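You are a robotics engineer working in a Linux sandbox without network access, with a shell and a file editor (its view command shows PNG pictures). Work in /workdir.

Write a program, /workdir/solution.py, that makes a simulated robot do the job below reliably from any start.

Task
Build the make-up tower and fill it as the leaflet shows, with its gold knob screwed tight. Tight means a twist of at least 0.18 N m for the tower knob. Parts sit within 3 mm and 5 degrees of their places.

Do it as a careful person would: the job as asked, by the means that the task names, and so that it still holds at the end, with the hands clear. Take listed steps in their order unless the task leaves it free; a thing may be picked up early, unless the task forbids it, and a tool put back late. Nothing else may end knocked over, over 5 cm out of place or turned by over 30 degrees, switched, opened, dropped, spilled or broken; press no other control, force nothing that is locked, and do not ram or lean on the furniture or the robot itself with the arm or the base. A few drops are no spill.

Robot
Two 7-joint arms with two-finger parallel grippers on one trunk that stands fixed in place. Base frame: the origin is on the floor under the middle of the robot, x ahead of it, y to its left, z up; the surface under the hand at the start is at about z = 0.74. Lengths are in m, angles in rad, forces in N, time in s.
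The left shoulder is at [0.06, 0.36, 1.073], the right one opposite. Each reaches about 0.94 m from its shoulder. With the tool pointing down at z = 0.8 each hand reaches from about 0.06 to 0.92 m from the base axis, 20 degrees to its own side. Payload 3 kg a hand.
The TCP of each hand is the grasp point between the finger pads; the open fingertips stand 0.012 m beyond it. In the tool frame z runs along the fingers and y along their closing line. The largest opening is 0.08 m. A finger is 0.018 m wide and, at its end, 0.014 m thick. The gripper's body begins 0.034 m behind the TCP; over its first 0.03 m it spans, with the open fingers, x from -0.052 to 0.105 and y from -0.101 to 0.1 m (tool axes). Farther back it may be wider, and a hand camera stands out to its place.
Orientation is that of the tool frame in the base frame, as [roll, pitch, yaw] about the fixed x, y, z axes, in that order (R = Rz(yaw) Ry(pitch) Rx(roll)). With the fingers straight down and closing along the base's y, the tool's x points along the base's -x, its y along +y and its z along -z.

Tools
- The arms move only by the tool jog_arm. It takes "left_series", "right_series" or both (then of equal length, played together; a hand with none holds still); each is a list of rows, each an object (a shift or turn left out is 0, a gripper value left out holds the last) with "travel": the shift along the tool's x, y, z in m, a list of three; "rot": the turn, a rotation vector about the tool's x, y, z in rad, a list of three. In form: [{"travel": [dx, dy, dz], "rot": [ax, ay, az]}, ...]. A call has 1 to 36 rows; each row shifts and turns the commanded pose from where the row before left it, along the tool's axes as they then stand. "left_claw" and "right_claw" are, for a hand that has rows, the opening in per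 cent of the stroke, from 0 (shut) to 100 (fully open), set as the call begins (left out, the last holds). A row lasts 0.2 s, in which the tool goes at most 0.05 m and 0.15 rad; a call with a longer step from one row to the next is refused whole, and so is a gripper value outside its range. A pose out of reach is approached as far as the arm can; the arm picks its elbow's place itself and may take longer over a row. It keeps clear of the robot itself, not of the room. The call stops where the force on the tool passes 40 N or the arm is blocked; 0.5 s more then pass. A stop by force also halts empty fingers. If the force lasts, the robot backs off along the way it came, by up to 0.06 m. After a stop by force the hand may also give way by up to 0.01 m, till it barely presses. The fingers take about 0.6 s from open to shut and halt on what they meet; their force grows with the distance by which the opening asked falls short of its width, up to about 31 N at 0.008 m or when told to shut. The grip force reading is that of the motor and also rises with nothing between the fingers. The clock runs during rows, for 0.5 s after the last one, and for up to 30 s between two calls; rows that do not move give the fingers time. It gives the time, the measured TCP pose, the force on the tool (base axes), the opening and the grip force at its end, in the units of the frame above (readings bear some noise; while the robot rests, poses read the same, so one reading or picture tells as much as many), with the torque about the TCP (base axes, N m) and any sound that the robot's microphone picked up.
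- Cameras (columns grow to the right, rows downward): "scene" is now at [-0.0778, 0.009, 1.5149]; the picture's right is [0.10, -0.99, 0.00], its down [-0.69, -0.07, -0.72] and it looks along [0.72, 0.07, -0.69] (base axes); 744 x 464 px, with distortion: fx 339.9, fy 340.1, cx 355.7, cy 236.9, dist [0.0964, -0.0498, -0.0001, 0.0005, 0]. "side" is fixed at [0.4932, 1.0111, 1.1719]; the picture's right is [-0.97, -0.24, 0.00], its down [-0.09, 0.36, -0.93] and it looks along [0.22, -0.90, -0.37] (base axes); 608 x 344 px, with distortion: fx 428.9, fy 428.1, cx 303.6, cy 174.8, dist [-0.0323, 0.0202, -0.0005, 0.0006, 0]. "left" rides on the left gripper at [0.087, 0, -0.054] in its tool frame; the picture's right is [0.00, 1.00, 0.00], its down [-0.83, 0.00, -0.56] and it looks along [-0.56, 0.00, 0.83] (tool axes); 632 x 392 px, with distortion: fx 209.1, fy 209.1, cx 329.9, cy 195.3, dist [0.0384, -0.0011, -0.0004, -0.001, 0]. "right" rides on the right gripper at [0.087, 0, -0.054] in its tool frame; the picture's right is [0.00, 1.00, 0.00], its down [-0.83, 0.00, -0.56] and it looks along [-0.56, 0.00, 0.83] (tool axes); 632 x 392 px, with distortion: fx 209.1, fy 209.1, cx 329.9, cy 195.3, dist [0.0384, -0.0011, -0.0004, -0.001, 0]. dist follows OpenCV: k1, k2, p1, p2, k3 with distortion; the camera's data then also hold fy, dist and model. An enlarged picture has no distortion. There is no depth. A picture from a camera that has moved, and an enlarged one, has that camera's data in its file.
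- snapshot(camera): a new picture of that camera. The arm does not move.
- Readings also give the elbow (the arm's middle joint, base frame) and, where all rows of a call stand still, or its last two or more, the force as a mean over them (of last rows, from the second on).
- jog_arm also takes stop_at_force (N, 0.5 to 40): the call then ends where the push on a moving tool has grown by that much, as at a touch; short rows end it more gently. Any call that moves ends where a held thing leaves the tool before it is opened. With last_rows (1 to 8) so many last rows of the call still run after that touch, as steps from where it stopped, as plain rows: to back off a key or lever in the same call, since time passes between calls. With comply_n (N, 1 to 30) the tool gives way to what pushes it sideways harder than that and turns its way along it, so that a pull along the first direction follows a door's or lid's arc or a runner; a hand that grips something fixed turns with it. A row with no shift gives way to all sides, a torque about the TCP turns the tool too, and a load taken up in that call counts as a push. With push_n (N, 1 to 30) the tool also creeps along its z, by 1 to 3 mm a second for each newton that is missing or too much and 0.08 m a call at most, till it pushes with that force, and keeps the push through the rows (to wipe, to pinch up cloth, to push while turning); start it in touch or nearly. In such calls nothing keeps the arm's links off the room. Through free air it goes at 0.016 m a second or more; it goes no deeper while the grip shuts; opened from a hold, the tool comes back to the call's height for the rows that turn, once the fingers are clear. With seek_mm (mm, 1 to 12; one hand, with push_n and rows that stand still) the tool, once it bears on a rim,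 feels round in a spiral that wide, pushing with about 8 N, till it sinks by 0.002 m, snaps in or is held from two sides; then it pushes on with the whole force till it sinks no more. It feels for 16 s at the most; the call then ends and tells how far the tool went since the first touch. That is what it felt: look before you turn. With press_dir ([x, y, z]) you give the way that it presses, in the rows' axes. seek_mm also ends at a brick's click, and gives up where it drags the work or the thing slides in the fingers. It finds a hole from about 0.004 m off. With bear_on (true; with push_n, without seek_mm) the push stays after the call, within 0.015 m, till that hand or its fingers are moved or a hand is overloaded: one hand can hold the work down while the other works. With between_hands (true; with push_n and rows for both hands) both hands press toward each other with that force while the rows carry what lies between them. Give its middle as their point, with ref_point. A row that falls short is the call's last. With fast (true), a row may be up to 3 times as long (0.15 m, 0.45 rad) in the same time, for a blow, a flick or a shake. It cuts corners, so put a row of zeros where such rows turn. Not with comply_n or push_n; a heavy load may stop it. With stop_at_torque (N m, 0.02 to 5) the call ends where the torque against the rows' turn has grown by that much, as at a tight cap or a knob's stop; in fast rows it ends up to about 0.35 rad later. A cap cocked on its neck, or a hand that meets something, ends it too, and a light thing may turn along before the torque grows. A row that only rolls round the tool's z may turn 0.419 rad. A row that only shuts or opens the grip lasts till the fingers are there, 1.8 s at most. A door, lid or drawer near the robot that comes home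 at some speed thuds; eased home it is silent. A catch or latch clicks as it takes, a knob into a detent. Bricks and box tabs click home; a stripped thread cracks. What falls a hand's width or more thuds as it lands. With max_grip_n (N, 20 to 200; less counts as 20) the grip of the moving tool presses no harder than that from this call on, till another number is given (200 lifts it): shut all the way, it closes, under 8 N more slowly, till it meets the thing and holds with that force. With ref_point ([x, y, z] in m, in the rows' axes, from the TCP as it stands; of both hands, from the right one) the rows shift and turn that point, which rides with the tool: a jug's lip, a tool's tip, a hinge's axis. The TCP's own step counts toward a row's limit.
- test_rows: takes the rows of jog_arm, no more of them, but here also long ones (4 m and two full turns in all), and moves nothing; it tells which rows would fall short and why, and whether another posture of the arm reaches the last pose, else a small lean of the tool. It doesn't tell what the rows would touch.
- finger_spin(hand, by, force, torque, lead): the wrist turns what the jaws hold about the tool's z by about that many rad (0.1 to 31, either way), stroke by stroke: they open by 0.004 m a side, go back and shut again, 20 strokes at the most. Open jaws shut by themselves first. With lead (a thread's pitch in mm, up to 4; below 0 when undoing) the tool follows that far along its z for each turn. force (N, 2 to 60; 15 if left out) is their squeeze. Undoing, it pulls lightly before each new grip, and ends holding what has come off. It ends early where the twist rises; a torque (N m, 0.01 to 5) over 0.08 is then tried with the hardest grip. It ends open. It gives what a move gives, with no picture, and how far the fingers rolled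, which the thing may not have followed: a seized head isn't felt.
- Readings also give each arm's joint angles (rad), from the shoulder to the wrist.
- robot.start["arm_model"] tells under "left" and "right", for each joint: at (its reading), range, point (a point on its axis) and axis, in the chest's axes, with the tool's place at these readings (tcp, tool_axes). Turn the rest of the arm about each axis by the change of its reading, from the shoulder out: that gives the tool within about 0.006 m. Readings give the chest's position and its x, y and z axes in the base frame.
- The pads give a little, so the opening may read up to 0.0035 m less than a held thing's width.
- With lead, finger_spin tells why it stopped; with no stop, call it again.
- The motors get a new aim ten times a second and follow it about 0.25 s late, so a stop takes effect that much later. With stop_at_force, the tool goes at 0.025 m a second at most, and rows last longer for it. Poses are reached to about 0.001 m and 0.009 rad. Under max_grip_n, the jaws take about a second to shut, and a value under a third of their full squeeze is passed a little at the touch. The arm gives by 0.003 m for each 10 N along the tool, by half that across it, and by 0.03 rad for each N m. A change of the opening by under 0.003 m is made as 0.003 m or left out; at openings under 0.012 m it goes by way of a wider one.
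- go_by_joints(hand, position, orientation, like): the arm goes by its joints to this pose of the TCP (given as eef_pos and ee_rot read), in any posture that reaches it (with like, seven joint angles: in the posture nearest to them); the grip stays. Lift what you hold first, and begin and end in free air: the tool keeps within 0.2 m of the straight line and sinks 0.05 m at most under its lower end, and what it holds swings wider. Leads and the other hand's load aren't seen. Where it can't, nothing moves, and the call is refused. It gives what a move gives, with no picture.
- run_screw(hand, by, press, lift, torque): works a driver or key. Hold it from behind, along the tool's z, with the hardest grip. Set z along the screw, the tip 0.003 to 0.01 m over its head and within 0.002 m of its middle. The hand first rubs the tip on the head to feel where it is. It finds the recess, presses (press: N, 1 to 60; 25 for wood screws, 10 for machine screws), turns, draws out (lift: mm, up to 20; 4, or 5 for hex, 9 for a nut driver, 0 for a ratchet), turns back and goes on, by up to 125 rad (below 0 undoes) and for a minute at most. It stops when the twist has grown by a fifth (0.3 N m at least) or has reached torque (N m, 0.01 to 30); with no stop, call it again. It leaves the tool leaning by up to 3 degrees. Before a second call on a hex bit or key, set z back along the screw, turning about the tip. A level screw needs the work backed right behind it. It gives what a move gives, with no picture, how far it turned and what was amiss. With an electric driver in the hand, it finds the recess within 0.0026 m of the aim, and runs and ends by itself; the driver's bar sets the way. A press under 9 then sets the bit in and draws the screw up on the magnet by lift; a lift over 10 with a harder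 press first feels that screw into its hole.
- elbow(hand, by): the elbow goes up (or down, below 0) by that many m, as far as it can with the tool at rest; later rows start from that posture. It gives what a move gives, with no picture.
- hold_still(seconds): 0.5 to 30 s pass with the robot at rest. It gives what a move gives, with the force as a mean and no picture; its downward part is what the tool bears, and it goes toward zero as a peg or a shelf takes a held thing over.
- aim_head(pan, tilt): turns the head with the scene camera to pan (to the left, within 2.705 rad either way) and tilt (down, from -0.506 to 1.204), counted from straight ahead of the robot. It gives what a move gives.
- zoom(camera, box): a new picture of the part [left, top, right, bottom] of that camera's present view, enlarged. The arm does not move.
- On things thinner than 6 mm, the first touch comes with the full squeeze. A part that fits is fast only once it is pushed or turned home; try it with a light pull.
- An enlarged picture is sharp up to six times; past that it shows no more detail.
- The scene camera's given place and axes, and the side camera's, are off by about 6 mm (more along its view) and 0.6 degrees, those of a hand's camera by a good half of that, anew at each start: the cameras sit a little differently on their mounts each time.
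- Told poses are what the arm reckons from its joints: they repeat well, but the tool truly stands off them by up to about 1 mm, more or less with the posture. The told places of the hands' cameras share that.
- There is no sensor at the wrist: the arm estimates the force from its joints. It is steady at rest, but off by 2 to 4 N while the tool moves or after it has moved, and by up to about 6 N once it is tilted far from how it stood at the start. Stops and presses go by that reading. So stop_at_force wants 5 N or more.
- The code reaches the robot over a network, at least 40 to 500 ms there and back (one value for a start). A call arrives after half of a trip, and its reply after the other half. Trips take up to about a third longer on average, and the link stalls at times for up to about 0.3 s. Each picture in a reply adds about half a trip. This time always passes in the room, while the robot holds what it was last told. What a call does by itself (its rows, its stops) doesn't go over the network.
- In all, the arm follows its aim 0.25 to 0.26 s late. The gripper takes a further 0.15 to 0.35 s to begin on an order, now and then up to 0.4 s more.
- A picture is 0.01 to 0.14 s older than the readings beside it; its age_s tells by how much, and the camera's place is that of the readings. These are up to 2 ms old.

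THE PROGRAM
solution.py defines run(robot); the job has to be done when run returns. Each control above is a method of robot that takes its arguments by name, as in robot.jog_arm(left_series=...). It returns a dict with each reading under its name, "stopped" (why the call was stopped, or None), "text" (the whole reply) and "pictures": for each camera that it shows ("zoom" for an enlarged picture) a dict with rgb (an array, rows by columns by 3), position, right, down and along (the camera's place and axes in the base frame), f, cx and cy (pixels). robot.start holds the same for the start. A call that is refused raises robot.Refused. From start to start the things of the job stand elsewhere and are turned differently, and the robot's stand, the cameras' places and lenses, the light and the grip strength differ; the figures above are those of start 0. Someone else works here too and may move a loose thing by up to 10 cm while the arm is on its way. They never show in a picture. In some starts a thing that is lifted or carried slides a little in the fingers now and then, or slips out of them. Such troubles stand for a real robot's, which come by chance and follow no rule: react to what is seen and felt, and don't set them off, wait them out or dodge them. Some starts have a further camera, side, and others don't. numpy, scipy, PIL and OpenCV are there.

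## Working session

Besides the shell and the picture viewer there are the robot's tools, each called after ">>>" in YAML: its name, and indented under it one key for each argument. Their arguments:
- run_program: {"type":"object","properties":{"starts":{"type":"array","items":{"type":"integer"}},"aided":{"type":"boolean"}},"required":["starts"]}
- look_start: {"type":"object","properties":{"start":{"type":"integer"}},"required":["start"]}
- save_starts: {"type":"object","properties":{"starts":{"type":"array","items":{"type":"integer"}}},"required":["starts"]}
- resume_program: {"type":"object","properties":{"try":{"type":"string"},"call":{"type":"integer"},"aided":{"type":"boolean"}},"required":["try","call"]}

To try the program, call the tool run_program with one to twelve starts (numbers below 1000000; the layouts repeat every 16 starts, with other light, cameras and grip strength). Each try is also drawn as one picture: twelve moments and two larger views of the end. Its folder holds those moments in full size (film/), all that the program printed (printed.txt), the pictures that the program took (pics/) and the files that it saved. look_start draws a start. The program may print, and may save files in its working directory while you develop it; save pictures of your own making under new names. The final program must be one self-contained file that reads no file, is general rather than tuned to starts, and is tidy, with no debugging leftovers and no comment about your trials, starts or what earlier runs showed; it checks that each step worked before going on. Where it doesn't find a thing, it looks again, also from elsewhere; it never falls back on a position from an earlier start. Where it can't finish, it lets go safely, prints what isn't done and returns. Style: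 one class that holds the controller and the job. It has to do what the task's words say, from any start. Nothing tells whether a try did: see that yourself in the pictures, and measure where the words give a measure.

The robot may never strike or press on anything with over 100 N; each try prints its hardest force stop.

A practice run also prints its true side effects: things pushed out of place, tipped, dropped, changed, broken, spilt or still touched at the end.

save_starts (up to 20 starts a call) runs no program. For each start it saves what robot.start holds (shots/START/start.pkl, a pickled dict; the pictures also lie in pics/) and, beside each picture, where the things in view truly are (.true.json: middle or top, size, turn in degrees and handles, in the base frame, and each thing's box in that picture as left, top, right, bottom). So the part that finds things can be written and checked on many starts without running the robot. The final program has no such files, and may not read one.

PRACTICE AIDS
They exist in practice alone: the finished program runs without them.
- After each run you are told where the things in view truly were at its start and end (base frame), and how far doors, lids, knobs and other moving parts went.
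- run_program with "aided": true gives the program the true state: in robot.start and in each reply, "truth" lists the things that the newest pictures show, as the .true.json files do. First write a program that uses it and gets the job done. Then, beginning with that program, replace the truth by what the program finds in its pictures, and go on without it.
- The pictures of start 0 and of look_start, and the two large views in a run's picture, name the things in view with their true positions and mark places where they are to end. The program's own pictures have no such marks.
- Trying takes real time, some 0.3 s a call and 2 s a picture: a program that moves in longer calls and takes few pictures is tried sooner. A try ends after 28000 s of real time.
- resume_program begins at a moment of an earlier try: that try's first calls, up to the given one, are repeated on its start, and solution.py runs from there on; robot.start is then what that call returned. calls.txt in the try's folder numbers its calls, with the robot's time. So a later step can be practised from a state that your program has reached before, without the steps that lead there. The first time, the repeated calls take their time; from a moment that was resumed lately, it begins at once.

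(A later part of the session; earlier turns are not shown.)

>>> run_program:
  starts: [71,83,84,85,86,87,88,89,90,91,92,93]

```text
start 71: the program ran to its end; ended at 1622 s after 824 calls; force stops 0; side effects: none; picture: runs/033_start71/film.png
truly, at the start (base frame, m): tower base middle [0.769, 0.129, 0.757], turned -87.0 degrees; cream pot middle [0.618, 0.394, 0.76], turned -115.0 degrees; divider middle [0.642, 0.568, 0.771], turned 14.0 degrees; cream pot middle [0.575, 0.309, 0.76], turned -71.0 degrees; divider middle [0.651, 0.534, 0.771], turned 14.0 degrees; cream pot middle [0.801, 0.33, 0.76], turned -89.0 degrees; divider middle [0.659, 0.5, 0.771], turned 14.0 degrees; cream pot middle [0.706, 0.305, 0.76], turned -47.0 degrees; divider middle [0.667, 0.466, 0.771], turned 14.0 degrees; tower column middle [0.595, 0.109, 0.784], turned -68.0 degrees; large tier middle [0.944, 0.491, 0.791], turned 110.0 degrees; small tier middle [0.876, -0.107, 0.755], turned -64.0 degrees; serum bottle middle [0.853, -0.341, 0.767], turned 139.0 degrees; black lipstick middle [0.645, -0.051, 0.774], turned -3.0 degrees; serum bottle middle [0.696, -0.315, 0.767], turned 159.0 degrees; black lipstick middle [0.712, -0.194, 0.774], turned 125.0 degrees
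truly, at the end (base frame, m): tower base middle [0.658, 0.092, 0.757], turned -90.0 degrees; cream pot middle [0.704, 0.046, 0.772], turned -100.0 degrees; divider middle [0.658, 0.027, 0.775], turned -90.0 degrees; cream pot middle [0.705, 0.139, 0.772], turned -7.0 degrees; divider middle [0.592, 0.092, 0.775], turned 0.0 degrees; cream pot middle [0.611, 0.139, 0.772], turned -91.0 degrees; divider middle [0.723, 0.092, 0.775], turned 0.0 degrees; cream pot middle [0.612, 0.046, 0.772], turned -137.0 degrees; divider middle [0.658, 0.158, 0.775], turned -90.0 degrees; tower column middle [0.658, 0.092, 0.796], turned -89.0 degrees; large tier middle [0.658, 0.092, 0.873], turned 1.0 degrees; small tier middle [0.658, 0.092, 0.899], turned -2.0 degrees; serum bottle middle [0.704, 0.139, 0.854], turned 111.0 degrees; black lipstick middle [0.693, 0.092, 0.923], turned -80.0 degrees; serum bottle middle [0.705, 0.046, 0.854], turned 115.0 degrees; black lipstick middle [0.658, 0.058, 0.923], turned 152.0 degrees
Setback: the pot is not where it was.
Setback: the pot has slipped out of the fingers.
Setback: the bottle has slipped out of the fingers.
The tower is built and filled, and its knob is tight.

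start 83: the program ran to its end; ended at 3346 s after 1200 calls; force stops 0; side effects: mt jar2 broken; picture: runs/033_start83/film.png
truly, at the start (base frame, m): tower base middle [0.778, -0.075, 0.757], turned -105.0 degrees; cream pot middle [0.777, 0.319, 0.76], turned -102.0 degrees; divider middle [0.676, 0.34, 0.771], turned 6.0 degrees; cream pot middle [0.6, 0.169, 0.76], turned -113.0 degrees; divider middle [0.68, 0.305, 0.771], turned 6.0 degrees; cream pot middle [0.585, 0.266, 0.76], turned -91.0 degrees; divider middle [0.683, 0.271, 0.771], turned 6.0 degrees; cream pot middle [0.677, 0.11, 0.76], turned -44.0 degrees; divider middle [0.686, 0.236, 0.771], turned 6.0 degrees; tower column middle [0.689, -0.501, 0.784], turned 34.0 degrees; large tier middle [0.846, 0.178, 0.791], turned -88.0 degrees; small tier middle [0.808, -0.331, 0.755], turned -177.0 degrees; serum bottle middle [0.683, -0.325, 0.767], turned 155.0 degrees; black lipstick middle [0.62, -0.409, 0.774], turned 161.0 degrees; serum bottle middle [0.615, -0.358, 0.767], turned -83.0 degrees; black lipstick middle [0.741, -0.426, 0.774], turned 40.0 degrees
truly, at the end (base frame, m): tower base middle [0.672, -0.008, 0.757], turned -90.0 degrees; cream pot middle [0.626, 0.04, 0.772], turned -131.0 degrees; divider middle [0.676, 0.34, 0.771], turned 6.0 degrees; cream pot middle [0.719, 0.039, 0.772], turned 173.0 degrees; divider middle [0.68, 0.305, 0.771], turned 6.0 degrees; cream pot middle [0.625, -0.008, 0.782], turned 152.0 degrees; divider middle [0.683, 0.271, 0.771], turned 6.0 degrees; cream pot middle [0.625, -0.054, 0.772], turned -149.0 degrees; divider middle [0.686, 0.236, 0.771], turned 6.0 degrees; tower column middle [0.689, -0.501,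 0.784], turned 34.0 degrees; large tier middle [0.846, 0.178, 0.791], turned -88.0 degrees; small tier middle [0.808, -0.331, 0.755], turned -177.0 degrees; serum bottle middle [0.683, -0.325, 0.767], turned 155.0 degrees; black lipstick middle [0.62, -0.409, 0.774], turned 161.0 degrees; serum bottle middle [0.615, -0.358, 0.767], turned -83.0 degrees; black lipstick middle [0.741, -0.426, 0.774], turned 40.0 degrees
Setback: the right hand was stopped on its way down: stopped in row 10 (right hand): the force on the tool changed by as much as was asked; the commanded pose now lies on the row's line, as far along as the tool got.
Setback: the pot has slipped out of the fingers.
Setback: the fingers did not close on the pot.
Setback: the fingers did not close on the pot.
Setback: the pot has slipped out of the fingers.
Setback: no pot is to be seen.
Setback: the fingers did not close on the pot.
Setback: no pot is to be seen.
Setback: the fingers did not close on the pot.
Setback: no pot is to be seen.
Setback: the fingers did not close on the pot.
Setback: no pot is to be seen.
Setback: the fingers did not close on the pot.
Setback: no pot is to be seen.
Setback: the fingers did not close on the pot.
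Not done: 1 x pot not in place, 4 x divider not in place, 1 x column not in place, 1 x large tier not in place, 4 x bottle not in place, 1 x small tier not in place, 1 x knob not in place, 4 x lipstick not in place.

start 84: the program ran to its end; ended at 1578 s after 781 calls; force stops 0; side effects: none; picture: runs/033_start84/film.png
truly, at the start (base frame, m): tower base middle [0.757, 0.067, 0.757], turned -93.0 degrees; cream pot middle [0.703, 0.623, 0.76], turned -98.0 degrees; divider middle [0.637, 0.518, 0.771], turned 2.0 degrees; cream pot middle [0.61, 0.29, 0.76], turned -124.0 degrees; divider middle [0.638, 0.483, 0.771], turned 2.0 degrees; cream pot middle [0.695, 0.236, 0.76], turned 165.0 degrees; divider middle [0.639, 0.448, 0.771], turned 2.0 degrees; cream pot middle [0.752, 0.483, 0.76], turned -140.0 degrees; divider middle [0.64, 0.413, 0.771], turned 2.0 degrees; tower column middle [0.922, -0.27, 0.784], turned -85.0 degrees; large tier middle [0.84, 0.345, 0.791], turned -90.0 degrees; small tier middle [0.816, -0.233, 0.755], turned -114.0 degrees; serum bottle middle [0.642, -0.378, 0.767], turned 155.0 degrees; black lipstick middle [0.632, -0.14, 0.774], turned 132.0 degrees; serum bottle middle [0.753, -0.404, 0.767], turned 168.0 degrees; black lipstick middle [0.852, -0.1, 0.774], turned 16.0 degrees
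truly, at the end (base frame, m): tower base middle [0.662, 0.022, 0.757], turned -90.0 degrees; cream pot middle [0.71, 0.069, 0.772], turned 157.0 degrees; divider middle [0.662, -0.043, 0.775], turned -90.0 degrees; cream pot middle [0.616, -0.024, 0.772], turned 146.0 degrees; divider middle [0.663, 0.089, 0.775], turned -90.0 degrees; cream pot middle [0.615, 0.069, 0.772], turned 180.0 degrees; divider middle [0.728, 0.022, 0.775], turned 0.0 degrees; cream pot middle [0.709, -0.024, 0.772], turned -154.0 degrees; divider middle [0.597, 0.022, 0.775], turned 0.0 degrees; tower column middle [0.662, 0.022, 0.796], turned -2.0 degrees; large tier middle [0.663, 0.023, 0.873], turned -90.0 degrees; small tier middle [0.663, 0.023, 0.899], turned -90.0 degrees; serum bottle middle [0.709, 0.069, 0.854], turned -147.0 degrees; black lipstick middle [0.662, -0.012, 0.923], turned 130.0 degrees; serum bottle middle [0.616, -0.024, 0.854], turned 168.0 degrees; black lipstick middle [0.628, 0.023, 0.923], turned 0.0 degrees
Setback: the lipstick has slipped out of the fingers.
The tower is built and filled, and its knob is tight.

start 85: the program ran to its end; ended at 1212 s after 674 calls; force stops 0; side effects: none; picture: runs/033_start85/film.png
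truly, at the start (base frame, m): tower base middle [0.663, 0.01, 0.757], turned -130.0 degrees; cream pot middle [0.878, 0.152, 0.76], turned 44.0 degrees; divider middle [0.617, 0.35, 0.771], turned 3.0 degrees; cream pot middle [0.898, 0.279, 0.76], turned -115.0 degrees; divider middle [0.618, 0.315, 0.771], turned 3.0 degrees; cream pot middle [0.744, 0.25, 0.76], turned -111.0 degrees; divider middle [0.62, 0.28, 0.771], turned 3.0 degrees; cream pot middle [0.663, 0.537, 0.76], turned -134.0 degrees; divider middle [0.622, 0.245, 0.771], turned 3.0 degrees; tower column middle [0.658, -0.276, 0.784], turned -14.0 degrees; large tier middle [0.832, 0.429, 0.791], turned 171.0 degrees; small tier middle [0.845, -0.253, 0.755], turned -99.0 degrees; serum bottle middle [0.725, -0.338, 0.767], turned -159.0 degrees; black lipstick middle [0.599, -0.336, 0.774], turned -121.0 degrees; serum bottle middle [0.854, -0.488, 0.767], turned 14.0 degrees; black lipstick middle [0.62, -0.182, 0.774], turned -80.0 degrees
truly, at the end (base frame, m): tower base middle [0.658, -0.003, 0.757], turned -90.0 degrees; cream pot middle [0.706, -0.05, 0.772], turned 29.0 degrees; divider middle [0.659, -0.068, 0.775], turned -90.0 degrees; cream pot middle [0.705, 0.043, 0.772], turned 140.0 degrees; divider middle [0.723, -0.002, 0.775], turned 0.0 degrees; cream pot middle [0.612, -0.049, 0.772], turned 173.0 degrees; divider middle [0.592, -0.002, 0.775], turned 0.0 degrees; cream pot middle [0.611, 0.044, 0.772], turned -148.0 degrees; divider middle [0.658, 0.063, 0.775], turned -90.0 degrees; tower column middle [0.658, -0.003, 0.796], turned -2.0 degrees; large tier middle [0.658, -0.002, 0.873], turned 90.0 degrees; small tier middle [0.658, -0.002, 0.899], turned -90.0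 degrees; serum bottle middle [0.612, -0.049, 0.854], turned -158.0 degrees; black lipstick middle [0.659, -0.037, 0.923], turned -77.0 degrees; serum bottle middle [0.705, -0.049, 0.854], turned 134.0 degrees; black lipstick middle [0.659, 0.032, 0.923], turned -51.0 degrees
Setback: the base is not where it was.
The tower is built and filled, and its knob is tight.

start 86: the program ran to its end; ended at 2526 s after 703 calls; force stops 0; side effects: none; picture: runs/033_start86/film.png
truly, at the start (base frame, m): tower base middle [0.786, 0.076, 0.757], turned -100.0 degrees; cream pot middle [0.598, 0.266, 0.76], turned 73.0 degrees; divider middle [0.62, 0.559, 0.771], turned 32.0 degrees; cream pot middle [0.586, 0.018, 0.76], turned 100.0 degrees; divider middle [0.639, 0.529, 0.771], turned 32.0 degrees; cream pot middle [0.8, 0.494, 0.76], turned -145.0 degrees; divider middle [0.657, 0.499, 0.771], turned 32.0 degrees; cream pot middle [0.708, 0.29, 0.76], turned -63.0 degrees; divider middle [0.676, 0.47, 0.771], turned 32.0 degrees; tower column middle [0.926, -0.266, 0.784], turned 31.0 degrees; large tier middle [0.844, 0.312, 0.791], turned -88.0 degrees; small tier middle [0.894, -0.138, 0.755], turned -7.0 degrees; serum bottle middle [0.777, -0.201, 0.767], turned -20.0 degrees; black lipstick middle [0.591, 0.08, 0.774], turned 53.0 degrees; serum bottle middle [0.721, -0.11, 0.767], turned 31.0 degrees; black lipstick middle [0.867, -0.299, 0.774], turned 97.0 degrees
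truly, at the end (base frame, m): tower base middle [0.662, 0.027, 0.757], turned -90.0 degrees; cream pot middle [0.682, -0.053, 0.779], turned 115.0 degrees; divider middle [0.62, 0.559, 0.771], turned 32.0 degrees; cream pot middle [0.615, 0.073, 0.772], turned 99.0 degrees; divider middle [0.639, 0.529, 0.771], turned 32.0 degrees; cream pot middle [0.709, -0.02, 0.772], turned -157.0 degrees; divider middle [0.657, 0.499, 0.771], turned 32.0 degrees; cream pot middle [0.709, 0.073, 0.772], turned 163.0 degrees; divider middle [0.676, 0.47, 0.771], turned 32.0 degrees; tower column middle [0.926, -0.266, 0.784], turned 31.0 degrees; large tier middle [0.844, 0.312, 0.791], turned -88.0 degrees; small tier middle [0.894, -0.138, 0.755], turned -7.0 degrees; serum bottle middle [0.777, -0.201, 0.767], turned -20.0 degrees; black lipstick middle [0.641, 0.357, 0.774], turned 82.0 degrees; serum bottle middle [0.721, -0.11, 0.767], turned 31.0 degrees; black lipstick middle [0.867, -0.299, 0.774], turned 97.0 degrees
Setback: the pot has slipped out of the fingers.
Setback: there is no way to take the pot to its place.
Setback: there is no way to take the pot to its place.
Setback: there is no way to take the pot to its place.
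Setback: there is no way to take the pot to its place.
Setback: there is no way to take the pot to its place.
Setback: there is no way to take the pot to its place.
Setback: there is no way to take the pot to its place.
Setback: there is no way to take the pot to its place.
Setback: there is no way to take the pot to its place.
Setback: there is no way to take the pot to its place.
Not done: 1 x pot not in place, 4 x divider not in place, 1 x column not in place, 1 x large tier not in place, 4 x bottle not in place, 1 x small tier not in place, 1 x knob not in place, 4 x lipstick not in place.

start 87: the program ran to its end; ended at 1337 s after 644 calls; force stops 0; side effects: none; picture: runs/033_start87/film.png
truly, at the start (base frame, m): tower base middle [0.769, 0.129, 0.757], turned -87.0 degrees; cream pot middle [0.618, 0.394, 0.76], turned -115.0 degrees; divider middle [0.642, 0.568, 0.771], turned 14.0 degrees; cream pot middle [0.575, 0.309, 0.76], turned -71.0 degrees; divider middle [0.651, 0.534, 0.771], turned 14.0 degrees; cream pot middle [0.801, 0.33, 0.76], turned -89.0 degrees; divider middle [0.659, 0.5, 0.771], turned 14.0 degrees; cream pot middle [0.706, 0.305, 0.76], turned -47.0 degrees; divider middle [0.667, 0.466, 0.771], turned 14.0 degrees; tower column middle [0.595, 0.109, 0.784], turned -68.0 degrees; large tier middle [0.944, 0.491, 0.791], turned 110.0 degrees; small tier middle [0.876, -0.107, 0.755], turned -64.0 degrees; serum bottle middle [0.853, -0.341, 0.767], turned 139.0 degrees; black lipstick middle [0.645, -0.051, 0.774], turned -3.0 degrees; serum bottle middle [0.696, -0.315, 0.767], turned 159.0 degrees; black lipstick middle [0.712, -0.194, 0.774], turned 125.0 degrees
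truly, at the end (base frame, m): tower base middle [0.658, 0.092, 0.757], turned -90.0 degrees; cream pot middle [0.704, 0.045, 0.772], turned -115.0 degrees; divider middle [0.657, 0.026, 0.775], turned -90.0 degrees; cream pot middle [0.704, 0.139, 0.772], turned -161.0 degrees; divider middle [0.658, 0.157, 0.775], turned -90.0 degrees; cream pot middle [0.611, 0.138, 0.772], turned -89.0 degrees; divider middle [0.723, 0.092, 0.775], turned 0.0 degrees; cream pot middle [0.611, 0.045, 0.772], turned -137.0 degrees; divider middle [0.592, 0.092, 0.775], turned 0.0 degrees; tower column middle [0.658, 0.091, 0.796], turned -90.0 degrees; large tier middle [0.658, 0.091, 0.873], turned 0.0 degrees; small tier middle [0.658, 0.091, 0.899], turned -90.0 degrees; serum bottle middle [0.704, 0.138, 0.854], turned 108.0 degrees; black lipstick middle [0.692, 0.091, 0.923], turned -79.0 degrees; serum bottle middle [0.705, 0.045, 0.854], turned 116.0 degrees; black lipstick middle [0.658, 0.056, 0.923], turned 154.0 degrees
The tower is built and filled, and its knob is tight.

start 88: the program ran to its end; ended at 1792 s after 807 calls; force stops 0; side effects: none; picture: runs/033_start88/film.png
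truly, at the start (base frame, m): tower base middle [0.82, -0.022, 0.757], turned -94.0 degrees; cream pot middle [0.696, 0.205, 0.76], turned -13.0 degrees; divider middle [0.671, 0.401, 0.771], turned 1.0 degrees; cream pot middle [0.65, 0.075, 0.76], turned 74.0 degrees; divider middle [0.672, 0.366, 0.771], turned 1.0 degrees; cream pot middle [0.804, 0.39, 0.76], turned 43.0 degrees; divider middle [0.672, 0.331, 0.771], turned 1.0 degrees; cream pot middle [0.628, -0.06, 0.76], turned -58.0 degrees; divider middle [0.673, 0.296, 0.771], turned 1.0 degrees; tower column middle [0.648, -0.354, 0.784], turned -28.0 degrees; large tier middle [0.84, 0.245, 0.791], turned -90.0 degrees; small tier middle [0.944, -0.297, 0.755], turned -86.0 degrees; serum bottle middle [0.624, -0.27, 0.767], turned -66.0 degrees; black lipstick middle [0.711, -0.253, 0.774], turned -134.0 degrees; serum bottle middle [0.666, -0.17, 0.767], turned -135.0 degrees; black lipstick middle [0.872, -0.466, 0.774], turned -132.0 degrees
truly, at the end (base frame, m): tower base middle [0.667, 0.017, 0.757], turned 0.0 degrees; cream pot middle [0.714, -0.029, 0.772], turned 5.0 degrees; divider middle [0.668, -0.048, 0.775], turned -90.0 degrees; cream pot middle [0.714, 0.064, 0.772], turned 12.0 degrees; divider middle [0.732, 0.017, 0.775], turned 0.0 degrees; cream pot middle [0.62, 0.064, 0.772], turned 43.0 degrees; divider middle [0.601, 0.017, 0.775], turned 0.0 degrees; cream pot middle [0.62, -0.029, 0.772], turned -119.0 degrees; divider middle [0.667, 0.083, 0.775], turned -90.0 degrees; tower column middle [0.667, 0.018, 0.796], turned 0.0 degrees; large tier middle [0.667, 0.018, 0.873], turned -90.0 degrees; small tier middle [0.667, 0.018, 0.899], turned 0.0 degrees; serum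 bottle middle [0.621, -0.029, 0.854], turned 54.0 degrees; black lipstick middle [0.667, 0.052, 0.923], turned -103.0 degrees; serum bottle middle [0.621, 0.064, 0.854], turned -15.0 degrees; black lipstick middle [0.632, 0.018, 0.923], turned -125.0 degrees
Setback: the pot has slipped out of the fingers.
Setback: the divider does not go into its place.
The tower is built and filled, and its knob is tight.

start 89: the program ran to its end; ended at 1337 s after 692 calls; force stops 0; side effects: none; picture: runs/033_start89/film.png
truly, at the start (base frame, m): tower base middle [0.803, 0.048, 0.757], turned -81.0 degrees; cream pot middle [0.824, 0.466, 0.76], turned -9.0 degrees; divider middle [0.668, 0.475, 0.771], turned -5.0 degrees; cream pot middle [0.571, 0.347, 0.76], turned -4.0 degrees; divider middle [0.665, 0.44, 0.771], turned -5.0 degrees; cream pot middle [0.707, 0.291, 0.76], turned -102.0 degrees; divider middle [0.662, 0.405, 0.771], turned -5.0 degrees; cream pot middle [0.621, 0.169, 0.76], turned -53.0 degrees; divider middle [0.659, 0.37, 0.771], turned -5.0 degrees; tower column middle [0.643, -0.141, 0.784], turned 57.0 degrees; large tier middle [0.84, 0.295, 0.791], turned -90.0 degrees; small tier middle [0.813, -0.231, 0.755], turned 118.0 degrees; serum bottle middle [0.7, -0.264, 0.767], turned 54.0 degrees; black lipstick middle [0.695, -0.337, 0.774], turned 178.0 degrees; serum bottle middle [0.627, -0.315, 0.767], turned 80.0 degrees; black lipstick middle [0.74, -0.34, 0.774], turned 75.0 degrees
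truly, at the end (base frame, m): tower base middle [0.672, 0.007, 0.757], turned 180.0 degrees; cream pot middle [0.719, -0.04, 0.772], turned -25.0 degrees; divider middle [0.672, -0.059, 0.775], turned -90.0 degrees; cream pot middle [0.719, 0.053, 0.772], turned -124.0 degrees; divider middle [0.672, 0.073, 0.775], turned -90.0 degrees; cream pot middle [0.626, -0.04, 0.772], turned 152.0 degrees; divider middle [0.607, 0.007, 0.775], turned 0.0 degrees; cream pot middle [0.625, 0.054, 0.772], turned -37.0 degrees; divider middle [0.738, 0.007, 0.775], turned 0.0 degrees; tower column middle [0.672, 0.007, 0.796], turned 0.0 degrees; large tier middle [0.673, 0.007, 0.873], turned 180.0 degrees; small tier middle [0.673, 0.007, 0.899], turned 180.0 degrees; serum bottle middle [0.626, -0.04, 0.854], turned 172.0 degrees; black lipstick middle [0.707, 0.007, 0.923], turned 132.0 degrees; serum bottle middle [0.626, 0.053, 0.854], turned -147.0 degrees; black lipstick middle [0.672, -0.028, 0.923], turned 135.0 degrees
Setback: the large tier is not where it was.
Setback: the large tier has slipped out of the fingers.
The tower is built and filled, and its knob is tight.

start 90: the program ran to its end; ended at 1485 s after 704 calls; force stops 0; side effects: none; picture: runs/033_start90/film.png
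truly, at the start (base frame, m): tower base middle [0.794, -0.092, 0.757], turned 85.0 degrees; cream pot middle [0.627, 0.148, 0.76], turned -85.0 degrees; divider middle [0.677, 0.371, 0.771], turned 1.0 degrees; cream pot middle [0.813, 0.437, 0.76], turned 73.0 degrees; divider middle [0.678, 0.336, 0.771], turned 1.0 degrees; cream pot middle [0.697, 0.12, 0.76], turned 42.0 degrees; divider middle [0.678, 0.301, 0.771], turned 1.0 degrees; cream pot middle [0.613, 0.062, 0.76], turned -70.0 degrees; divider middle [0.679, 0.266, 0.771], turned 1.0 degrees; tower column middle [0.635, -0.173, 0.784], turned 24.0 degrees; large tier middle [0.841, 0.214, 0.791], turned -86.0 degrees; small tier middle [0.92, -0.381, 0.755], turned -92.0 degrees; serum bottle middle [0.823, -0.391, 0.767], turned -82.0 degrees; black lipstick middle [0.751, -0.573, 0.774], turned 144.0 degrees; serum bottle middle [0.643, -0.073, 0.767], turned 85.0 degrees; black lipstick middle [0.599, -0.253, 0.774], turned 93.0 degrees
truly, at the end (base frame, m): tower base middle [0.658, -0.032, 0.757], turned 90.0 degrees; cream pot middle [0.612, -0.078, 0.772], turned -161.0 degrees; divider middle [0.592, -0.032, 0.775], turned 0.0 degrees; cream pot middle [0.705, -0.078, 0.772], turned 73.0 degrees; divider middle [0.723, -0.032, 0.775], turned 0.0 degrees; cream pot middle [0.706, 0.015, 0.772], turned -34.0 degrees; divider middle [0.658, -0.098, 0.775], turned -90.0 degrees; cream pot middle [0.611, 0.015, 0.772], turned -40.0 degrees; divider middle [0.659, 0.034, 0.775], turned -90.0 degrees; tower column middle [0.658, -0.032, 0.796], turned -1.0 degrees; large tier middle [0.658, -0.032, 0.873], turned 180.0 degrees; small tier middle [0.658, -0.032, 0.899], turned -90.0 degrees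; serum bottle middle [0.705, 0.014, 0.854], turned -127.0 degrees; black lipstick middle [0.658, 0.002, 0.923], turned -156.0 degrees; serum bottle middle [0.612, 0.015, 0.854], turned 160.0 degrees; black lipstick middle [0.623, -0.032, 0.923], turned 33.0 degrees
The tower is built and filled, and its knob is tight.

start 91: the program ran to its end; ended at 1493 s after 662 calls; force stops 0; side effects: none; picture: runs/033_start91/film.png
truly, at the start (base frame, m): tower base middle [0.802, -0.001, 0.757], turned 110.0 degrees; cream pot middle [0.612, 0.263, 0.76], turned -179.0 degrees; divider middle [0.702, 0.348, 0.771], turned -1.0 degrees; cream pot middle [0.61, -0.15, 0.76], turned 92.0 degrees; divider middle [0.701, 0.313, 0.771], turned -1.0 degrees; cream pot middle [0.779, 0.47, 0.76], turned 86.0 degrees; divider middle [0.7, 0.278, 0.771], turned -1.0 degrees; cream pot middle [0.617, 0.179, 0.76], turned 91.0 degrees; divider middle [0.699, 0.243, 0.771], turned -1.0 degrees; tower column middle [0.897, -0.207, 0.784], turned 50.0 degrees; large tier middle [0.858, 0.252, 0.791], turned -88.0 degrees; small tier middle [0.851, -0.309, 0.755], turned 7.0 degrees; serum bottle middle [0.621, -0.068, 0.767], turned -105.0 degrees; black lipstick middle [0.863, -0.404, 0.774], turned -29.0 degrees; serum bottle middle [0.734, -0.347, 0.767], turned -47.0 degrees; black lipstick middle [0.727, -0.185, 0.774], turned 138.0 degrees
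truly, at the end (base frame, m): tower base middle [0.663, 0.021, 0.757], turned 180.0 degrees; cream pot middle [0.615, -0.025, 0.772], turned 59.0 degrees; divider middle [0.663, -0.045, 0.775], turned -90.0 degrees; cream pot middle [0.71, 0.068, 0.772], turned 32.0 degrees; divider middle [0.596, 0.021, 0.775], turned 0.0 degrees; cream pot middle [0.617, 0.068, 0.772], turned 71.0 degrees; divider middle [0.728, 0.021, 0.775], turned 0.0 degrees; cream pot middle [0.709, -0.025, 0.772], turned 122.0 degrees; divider middle [0.663, 0.087, 0.775], turned -90.0 degrees; tower column middle [0.663, 0.021, 0.796], turned 179.0 degrees; large tier middle [0.663, 0.021, 0.873], turned 179.0 degrees; small tier middle [0.663, 0.021, 0.899], turned 89.0 degrees; serum bottle middle [0.709, -0.025, 0.854], turned 178.0 degrees; black lipstick middle [0.628, 0.022, 0.923], turned -29.0 degrees; serum bottle middle [0.616, 0.068, 0.854], turned -3.0 degrees; black lipstick middle [0.664, 0.056, 0.923], turned 168.0 degrees
The tower is built and filled, and its knob is tight.

start 92: the program ran to its end; ended at 1265 s after 717 calls; force stops 0; side effects: none; picture: runs/033_start92/film.png
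truly, at the start (base frame, m): tower base middle [0.811, 0.016, 0.757], turned -89.0 degrees; cream pot middle [0.648, 0.519, 0.76], turned 27.0 degrees; divider middle [0.74, 0.539, 0.771], turned -1.0 degrees; cream pot middle [0.598, 0.215, 0.76], turned -67.0 degrees; divider middle [0.739, 0.504, 0.771], turned -1.0 degrees; cream pot middle [0.605, 0.432, 0.76], turned 51.0 degrees; divider middle [0.738, 0.469, 0.771], turned -1.0 degrees; cream pot middle [0.631, 0.128, 0.76], turned -76.0 degrees; divider middle [0.737, 0.434, 0.771], turned -1.0 degrees; tower column middle [0.745, -0.152, 0.784], turned 148.0 degrees; large tier middle [0.84, 0.306, 0.791], turned 89.0 degrees; small tier middle [0.903, -0.234, 0.755], turned -88.0 degrees; serum bottle middle [0.674, -0.226, 0.767], turned -90.0 degrees; black lipstick middle [0.733, -0.341, 0.774], turned -99.0 degrees; serum bottle middle [0.868, -0.401, 0.767], turned -98.0 degrees; black lipstick middle [0.821, -0.22, 0.774], turned -6.0 degrees
truly, at the end (base frame, m): tower base middle [0.673, 0.008, 0.757], turned -180.0 degrees; cream pot middle [0.626, 0.055, 0.772], turned 12.0 degrees; divider middle [0.608, 0.008, 0.775], turned 0.0 degrees; cream pot middle [0.72, -0.038, 0.772], turned -53.0 degrees; divider middle [0.739, 0.008, 0.775], turned 0.0 degrees; cream pot middle [0.627, -0.039, 0.772], turned -55.0 degrees; divider middle [0.674, -0.057, 0.775], turned -90.0 degrees; cream pot middle [0.72, 0.055, 0.772], turned 179.0 degrees; divider middle [0.673, 0.074, 0.775], turned -90.0 degrees; tower column middle [0.673, 0.009, 0.796], turned 90.0 degrees; large tier middle [0.673, 0.009, 0.873], turned 91.0 degrees; small tier middle [0.673, 0.009, 0.899], turned 1.0 degrees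; serum bottle middle [0.626, 0.055, 0.854], turned -59.0 degrees; black lipstick middle [0.673, 0.043, 0.923], turned -55.0 degrees; serum bottle middle [0.719, 0.056, 0.854], turned -8.0 degrees; black lipstick middle [0.638, 0.009, 0.923], turned -64.0 degrees
The tower is built and filled, and its knob is tight.

start 93: the program ran to its end; ended at 1530 s after 706 calls; force stops 0; side effects: none; picture: runs/033_start93/film.png
truly, at the start (base frame, m): tower base middle [0.813, 0.067, 0.757], turned -83.0 degrees; cream pot middle [0.655, 0.657, 0.76], turned 85.0 degrees; divider middle [0.713, 0.554, 0.771], turned 29.0 degrees; cream pot middle [0.668, 0.292, 0.76], turned -108.0 degrees; divider middle [0.73, 0.524, 0.771], turned 29.0 degrees; cream pot middle [0.597, -0.038, 0.76], turned -169.0 degrees; divider middle [0.747, 0.493, 0.771], turned 29.0 degrees; cream pot middle [0.597, 0.376, 0.76], turned -152.0 degrees; divider middle [0.764, 0.463, 0.771], turned 29.0 degrees; tower column middle [0.682, -0.286, 0.784], turned -139.0 degrees; large tier middle [0.817, 0.307, 0.791], turned -94.0 degrees; small tier middle [0.813, -0.198, 0.755], turned -85.0 degrees; serum bottle middle [0.72, -0.125, 0.767], turned 10.0 degrees; black lipstick middle [0.597, -0.181, 0.774], turned 35.0 degrees; serum bottle middle [0.745, -0.373, 0.767], turned 82.0 degrees; black lipstick middle [0.642, -0.137, 0.774], turned 176.0 degrees
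truly, at the end (base frame, m): tower base middle [0.663, 0.023, 0.757], turned 0.0 degrees; cream pot middle [0.709, -0.024, 0.772], turned 55.0 degrees; divider middle [0.662, -0.042, 0.775], turned -90.0 degrees; cream pot middle [0.709, 0.069, 0.772], turned 162.0 degrees; divider middle [0.728, 0.023, 0.775], turned 0.0 degrees; cream pot middle [0.616, -0.023, 0.772], turned 162.0 degrees; divider middle [0.596, 0.023, 0.775], turned 0.0 degrees; cream pot middle [0.616, 0.071, 0.772], turned -151.0 degrees; divider middle [0.663, 0.09, 0.775], turned -90.0 degrees; tower column middle [0.663, 0.023, 0.796], turned -91.0 degrees; large tier middle [0.663, 0.024, 0.873], turned -180.0 degrees; small tier middle [0.663, 0.023, 0.899], turned -90.0 degrees; serum bottle middle [0.616, -0.023, 0.854], turned -50.0 degrees; black lipstick middle [0.663, -0.011, 0.923], turned 64.0 degrees; serum bottle middle [0.709, -0.022, 0.854], turned 39.0 degrees; black lipstick middle [0.697, 0.024, 0.923], turned 101.0 degrees
Setback: the base is not where it was.
The tower is built and filled, and its knob is tight.
```

```bash
cd /workdir && python dev/dg.py 033_start8[3-8] ; python dev/dg.py 033_start71;  python dev/dg.py 033_start89
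```

```text
start83  potL. botR. basR. potR
  !117 the right hand was stopped on its way down: stoppe [F143 pot 653,161,740 z1.0 0.71/0.87] potL. potL
  !176 the pot has slipped out of the fingers [F228 pot 621,-7,762 z1.0 0.36/0.54] [F242 pot 652,161,740 z1.0 0.67/0.89] [F257 pot 580,-116,762 z0.1 -0.34/0.26] [F271 pot 658,189,774 z-0.6 -0.07/0.24] [F284 pot 622,-9,763 z1.0 0.66/0.70] potR
  !295 the fingers did not close on the pot [F320 pot 620,-7,762 z1.0 0.38/0.57] potR~0.1 !328 [F352 pot 619,-6,761 z1.0 0.37/0.51] [F365 pot 620,-5,760 z1.0 0.37/0.51] [F377 pot 916,-401,782 z-0.7 0.15/0.09] [F389 pot 862,-392,784 z-0.7 0.08/0.11] [F401 pot 732,-260,787 z-0.9 -0.13/0.19] potL. potL
  !435 the pot has slipped out of the fingers [F489 pot 719,39,752 z1.0 0.73/0.70] [F503 pot 621,-5,761 z1.0 0.32/0.55] [F516 pot 661,188,777 z-0.7 -0.16/0.17] [F530 pot 783,40,791 z-0.5 -0.58/0.28] [F544 pot 764,110,775 z-0.5 -0.17/0.13]
  !544 no pot is to be seen [F595 pot 621,-5,761 z1.0 0.29/0.50] [F608 pot 664,248,724 z1.0 -0.17/0.38] [F623 pot 626,-42,767 z0.4 -0.18/0.32] [F639 pot 620,-6,761 z1.0 0.58/0.62] potR~0.1
  !649 the fingers did not close on the pot [F673 pot 621,-5,761 z1.0 0.33/0.52] [F685 pot 622,-5,761 z1.0 0.35/0.52] [F698 pot 941,-400,783 z-0.7 0.18/0.07] [F710 pot 882,-330,775 z-1.0 0.06/0.13] [F722 pot 800,-222,784 z-1.0 -0.10/0.19]
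  !722 no pot is to be seen [F771 pot 624,-6,761 z1.0 0.34/0.57] potR
  !780 the fingers did not close on the pot [F804 pot 622,-4,760 z1.0 0.30/0.52] [F816 pot 625,-7,762 z1.0 0.36/0.52] [F828 pot 882,-374,782 z-0.7 0.09/0.11] [F840 pot 898,-355,786 z-0.8 0.13/0.08] [F852 pot 739,-387,786 z-0.9 -0.01/0.16]
  !852 no pot is to be seen [F904 pot 623,-8,762 z1.0 0.71/0.60] potR
  !914 the fingers did not close on the pot [F939 pot 621,-3,760 z1.0 0.33/0.56] [F951 pot 625,-7,762 z1.0 0.33/0.51] [F964 pot 869,-389,777 z-0.9 0.11/0.08] [F976 pot 733,-364,759 z-0.9 0.06/0.21] [F988 pot 941,-403,781 z-0.7 0.18/0.08]
  !988 no pot is to be seen [F1040 pot 624,-9,762 z1.0 0.68/0.50] potR
  !1049 the fingers did not close on the pot [F1073 pot 623,-6,761 z1.0 0.34/0.53] [F1086 pot 777,-416,782 z-1.0 -0.04/0.15] [F1098 pot 907,-379,780 z-0.6 0.15/0.11] [F1110 pot 626,-8,762 z1.0 0.33/0.53] [F1122 pot 870,-472,784 z-0.9 0.06/0.09]
  !1122 no pot is to be seen [F1171 pot 629,-10,761 z1.0 0.20/0.49] [F1185 pot 626,-9,763 z1.0 0.68/0.57] potR
  !1196 the fingers did not close on the pot
start84  basL. potL. potL. potL. potL. divL. divL. divL. divL. colR~0.6(18.1). larL. botR(-1.4) botR(-1.4) botR. botR. smaR. lipR. lipR
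  !488 the lipstick has slipped out of the fingers [F542 lip 649,-270,750 z0.0 0.60/0.81] knoR(8.0) sp18 sp15 sp4 tw[-6.18 -5.75] tw[0.56 0.19] lipR{1.6>1.6,0.5>0.5}. [F635 lip 698,-182,750 z0.0 0.62/0.78] lipR{1.6>0.0,0.5>1.1}. [F668 lip 672,-207,740 z1.0 0.49/0.80] lipR. lipR. lipR. lipR~0.4. tw[-0.05 -0.03] min pot-16
start85  basR
  !54 the base is not where it was [F78 bas 675,-46,740 z1.0 0.67/0.92] basR. potL. potL. potL~0.4. potL~0.4. divL. divL. divL. divL. colR. larL. botR(-1.5) botR. botR. botR~0.2(-1.2) smaR~0.2. lipR. knoR(8.6) sp18 sp15 sp4 tw[-6.38 -5.97] tw[0.17 0.34] lipR. lipR. lipR. lipR~0.6. tw[-0.31 0.04] min pot-20
start86  potL. lipL. basL. potL. potL. potL
  !166 the pot has slipped out of the fingers [F220 pot 692,-60,764 z0.8 0.53/0.89] potL.
  !246 there is no way to take the pot to its place [F299 pot 692,-60,764 z0.8 0.55/0.89] !299 [F349 pot 692,-60,763 z0.8 0.57/0.89] !349 [F400 pot 692,-60,764 z0.8 0.58/0.88] !400 [F451 pot 692,-60,763 z0.8 0.53/0.92] !451 [F501 pot 692,-60,763 z0.8 0.58/0.89] !501 [F552 pot 692,-60,763 z0.8 0.52/0.89] !552 [F602 pot 692,-60,764 z0.8 0.57/0.83] !602 [F653 pot 692,-60,763 z0.8 0.56/0.83] !653 [F702 pot 692,-60,763 z0.8 0.54/0.87] !702
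start87  colL. basL. potL. potL. potL. potL. divL. divL. divL. divL. colR. larL~0.8. botR(-1.5) botR. botR(-1.5) botR~0.2. smaR~0.4. knoR(8.2) sp18 sp15 sp6 tw[-3.76 -3.82] tw[-0.05 -0.27] lipR. lipR. lipR. lipR~0.2. tw[0.24 0.13] min pot-11
start88  potL. potR. basR~0.4. potL
  !122 the pot has slipped out of the fingers [F148 pot 686,192,740 z1.0 0.74/0.88] potL. potR. potL. potL. divL. divL(1.3) divL(13.9)(14.0)(14.0)
  !337 the divider does not go into its place(14.9) divL. divL. colR. larL. botR(-1.2) botR. botR. botR. smaR~0.4<SLID@599><SLID@602>. smaR<SLID@622>. knoR(8.3) sp18 sp15 sp4 tw[-2.74 -2.56] tw[-0.07 -0.06] lipR. lipR. lipR. lipR~0.2. tw[-0.61 -0.42] min pot-11
start71  colL. basL<SLID@82>. potL
  !95 the pot is not where it was [F119 pot 772,400,741 z1.0 0.74/0.82] potL. potL. potL
  !174 the pot has slipped out of the fingers [F229 pot 650,220,761 z0.0 0.47/0.75] potL{1.6>0.3,0.7>0.6}. [F264 pot 767,285,741 z1.0 0.70/0.89] potL. potL. divL. divL. divL. divL. colR. larL~0.8. botR. botR
  !517 the bottle has slipped out of the fingers [F542 bot 701,-120,740 z1.0 0.54/0.74] botR. botR. botR~0.2. smaR~0.4. knoR(8.4) sp17 sp15 sp4 tw[-6.17 -8.82] tw[ 2.1 -0.95] tw[ 0.89 -1.78] lipR. lipR. lipR. lipR~0.2. tw[0.99 0.23] min pot-11
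start89  basL~0.2. potL. potL. potL. potL~0.2. divL. divL. divL. divL. colR. larL
  !312 the large tier is not where it was [F339 lar 754,266,740 z1.0 0.64/0.88] larL
  !348 the large tier has slipped out of the fingers [F372 lar 751,266,740 z1.0 0.69/0.87] larL. botR<SLID@410>. botR. botR. botR<SLID@481>. smaR. knoR(8.2) sp18 sp15 sp4 tw[-2.55 -2.46] tw[0.37 0.15] lipR. lipR. lipR. lipR~0.6. tw[-0.18 -0.08] min pot-11
```

View /workdir/runs/033_start83/film.png

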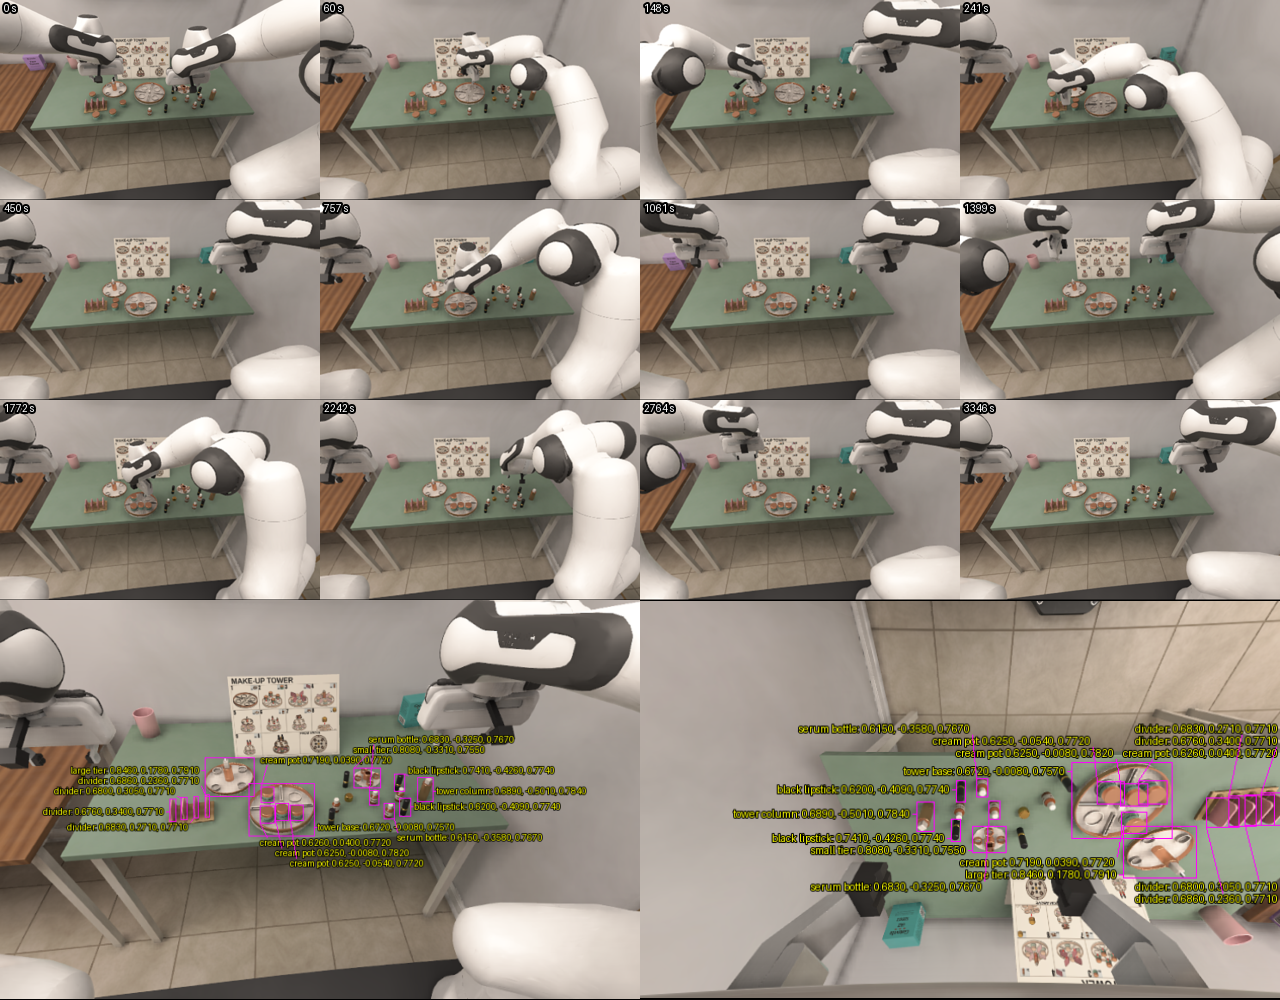

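```bash
cd /workdir && awk '/^\[1(6[2-9]|7[0-6]) |^\[2(8[4-9]|9[0-5]) /' runs/033_start83/log.txt | cut -c1-250; ls runs/033_start83/pics | head -5; ls runs/033_start83/pics | grep -E "^(22[0-9]|29[0-9]|17[0-9])_" | grep png | tr '\n' ' '; cat runs/033_start83/printed.txt | tail -3 | cut -c1-200; ls runs/033_start83; cat mont.py | head -20
```

```text
[162 338]   jog l 10 [626.  39. 780.] err [ 0.53 -0.28  4.16] [-6. -0. -1.] F [-3.2  0.7  8.4] gap 40.80 {'orce': 10} 
[162 338]  PRESS pot [0.59 0.36 0.16] [ 6. -0.  1.] F [-2.75 -1.78  8.4 ]
[163 339]   jog l 1 [626.  39. 784.] err [0.03 0.32 0.  ] [-4.  3. -3.] F [-1.6  0.7  1.1] gap 40.80 {} 
[164 341]   jog l 1 [626.  39. 784.] err [ 0.13  0.42 -0.5 ] [-5.  3. -3.] F [-1.8  0.8  1.8] gap 52.00 {'claw': 65.0} 
[165 343]   jog l 6 [626.  39. 867.] err [-0.17  0.72 -0.52] [-5.  3. -3.] F [-1.4  0.4  0.3] gap 52.00 {} 
[167 344]   refit pot d [-0.19  0.14 -0.07] [-4.  4.  0.] z 752.28 sup 0.95 107
[167 344 real 486] PICK pot left [586. 267. 739.] -> [625. -54. 752.] h 20 None leans 0.00 0.00 tools 0.00 0.00 cost 0.79 tilt 0.00 yaws -0.26 -2.36
[168 347]   jog l 8 [586. 267. 867.] err [-0.06 -0.01 -0.28] [-1. -4. -1.] F [-0.2  1.   0.8] gap 52.00 {'claw': 65.0} 
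[171 348]   refit pot d [-0.05 -0.56  0.54] [-1. -2. -0.] z 739.96 sup 0.97 113
[172 354]   jog l 11 [585. 267. 772.] err [ 0.27  0.47 -0.63] [-4. -2.  1.] F [0.1 0.8 1.4] gap 52.00 {'orce': 9} 
[174 355]   refit pot d [-0.1   0.15  0.25] [ 0. -1.  0.] z 740.21 sup 0.99 105
[175 357]   jog l 1 [585. 267. 772.] err [ 0.35  0.5  -0.3 ] [-4. -2.  1.] F [0.5 0.9 1.5] gap 39.40 {'ip_n': 20, 'claw': 0.0} 
[176 365]   jog l 36 [619.  -5. 886.] err [0.21 0.18 0.1 ] [-1.  4.  2.] F [-0.8  1.4 -0.3] gap 38.10 {} 
[176 365] SETBACK the pot has slipped out of the fingers
[284 694] NOTE fallen pot [629.  24. 746.] -> [622.1  -8.8 762.6] axis [0. 0. 1.] col 0.66 sup 0.70 436
[284 694]    tries [622.  -9. 763.] [0. 0. 1.] 0.66 0.70
[284 694 real 957] PICK pot right [622.  -9. 763.] -> [625. -54. 752.] h 20 None leans 0.00 0.00 tools 0.00 0.00 cost 1.61 tilt 0.00 yaws 1.04 0.78
[285 707]   jog l 32 [ 440.  380. 1150.] err [0.4  0.4  0.63] [4. 0. 1.] F [-0.4  0.8 -0.1] gap 79.90 {'claw': 100.0} 
[286 710]   jog r 14 [622.  -9. 867.] err [-0.69  0.9   0.77] [-1. -2.  3.] F [ 0.4 -0.5  1.4] gap 52.00 {'claw': 65.0} 
[286 710]   elbow before r [ 304. -288. 1278.] [ 0.14  0.66  0.47  1.75 -0.39  0.83 -0.25] [-0.69  0.9   0.77] 
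[287 712]   elbow after r [ 294. -273. 1284.] [ 0.24  0.63  0.35  1.76 -0.28  0.8  -0.31] [-0.19  0.2   0.77] 
[289 713]   around lipstick [ 595. -163.] 0.00
[289 713]   around bottle [ 657. -188.] 0.00
[290 713]   refit pot d [ 1.47  0.27 -2.01] [ 0. -0. -0.] z 760.55 sup 0.66 115
[291 718]   jog r 10 [623.  -7. 793.] err [-0.21  0.4   1.45] [-1. -5.  4.] F [-0.8 -0.3  2. ] gap 52.00 {'orce': 9} 
[293 719]   refit pot d [ 1.22  0.3  -0.27] [1. 1. 0.] z 760.28 sup 0.65 105
[294 721]   jog r 1 [623.  -6. 792.] err [-0.51  0.58  0.32] [-0. -4.  4.] F [-1.3 -0.8  1.9] gap 52.00 {} 
[295 722]   jog r 1 [623.  -6. 792.] err [-0.41  0.78  0.62] [-0. -4.  4.] F [-3.2 -1.8  7. ] gap 38.80 {'ip_n': 20, 'claw': 0.0} 
[295 722] SETBACK the fingers did not close on the pot
000_left.json
000_left.png
000_right.json
000_right.png
000_scene.json
173_zoom.png 174_zoom.png 177_zoom.png 221_zoom.png 222_zoom.png 226_zoom.png 227_zoom.png 293_zoom.png 298_zoom.png Setback: no pot is to be seen.
Setback: the fingers did not close on the pot.
Not done: 1 x pot not in place, 4 x divider not in place, 1 x column not in place, 1 x large tier not in place, 4 x bottle not in place, 1 x small tier not in place, 1 x knob not in place, 4 x lipstic
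calls.txt
film
film.png
fits.pkl
log.txt
pics
printed.txt
solution.py
import sys
from PIL import Image, ImageDraw
def mont(files,out,cols=2,scale=1.0):
    ims=[Image.open(f).convert('RGB') for f in files]
    w=int(max(i.width for i in ims)*scale);h=int(max(i.height for i in ims)*scale)
    rows=(len(ims)+cols-1)//cols
    W=Image.new('RGB',(w*cols,h*rows))
    for k,im in enumerate(ims):
        im=im.resize((int(im.width*scale),int(im.height*scale)),Image.LANCZOS)
        ImageDraw.Draw(im).text((3,3),files[k].split('/')[-1],fill=(255,255,0))
        W.paste(im,((k%cols)*w,(k//cols)*h))
    W.save(out)
if __name__=='__main__':
    mont(sys.argv[4:],sys.argv[1],int(sys.argv[2]),float(sys.argv[3]))
```

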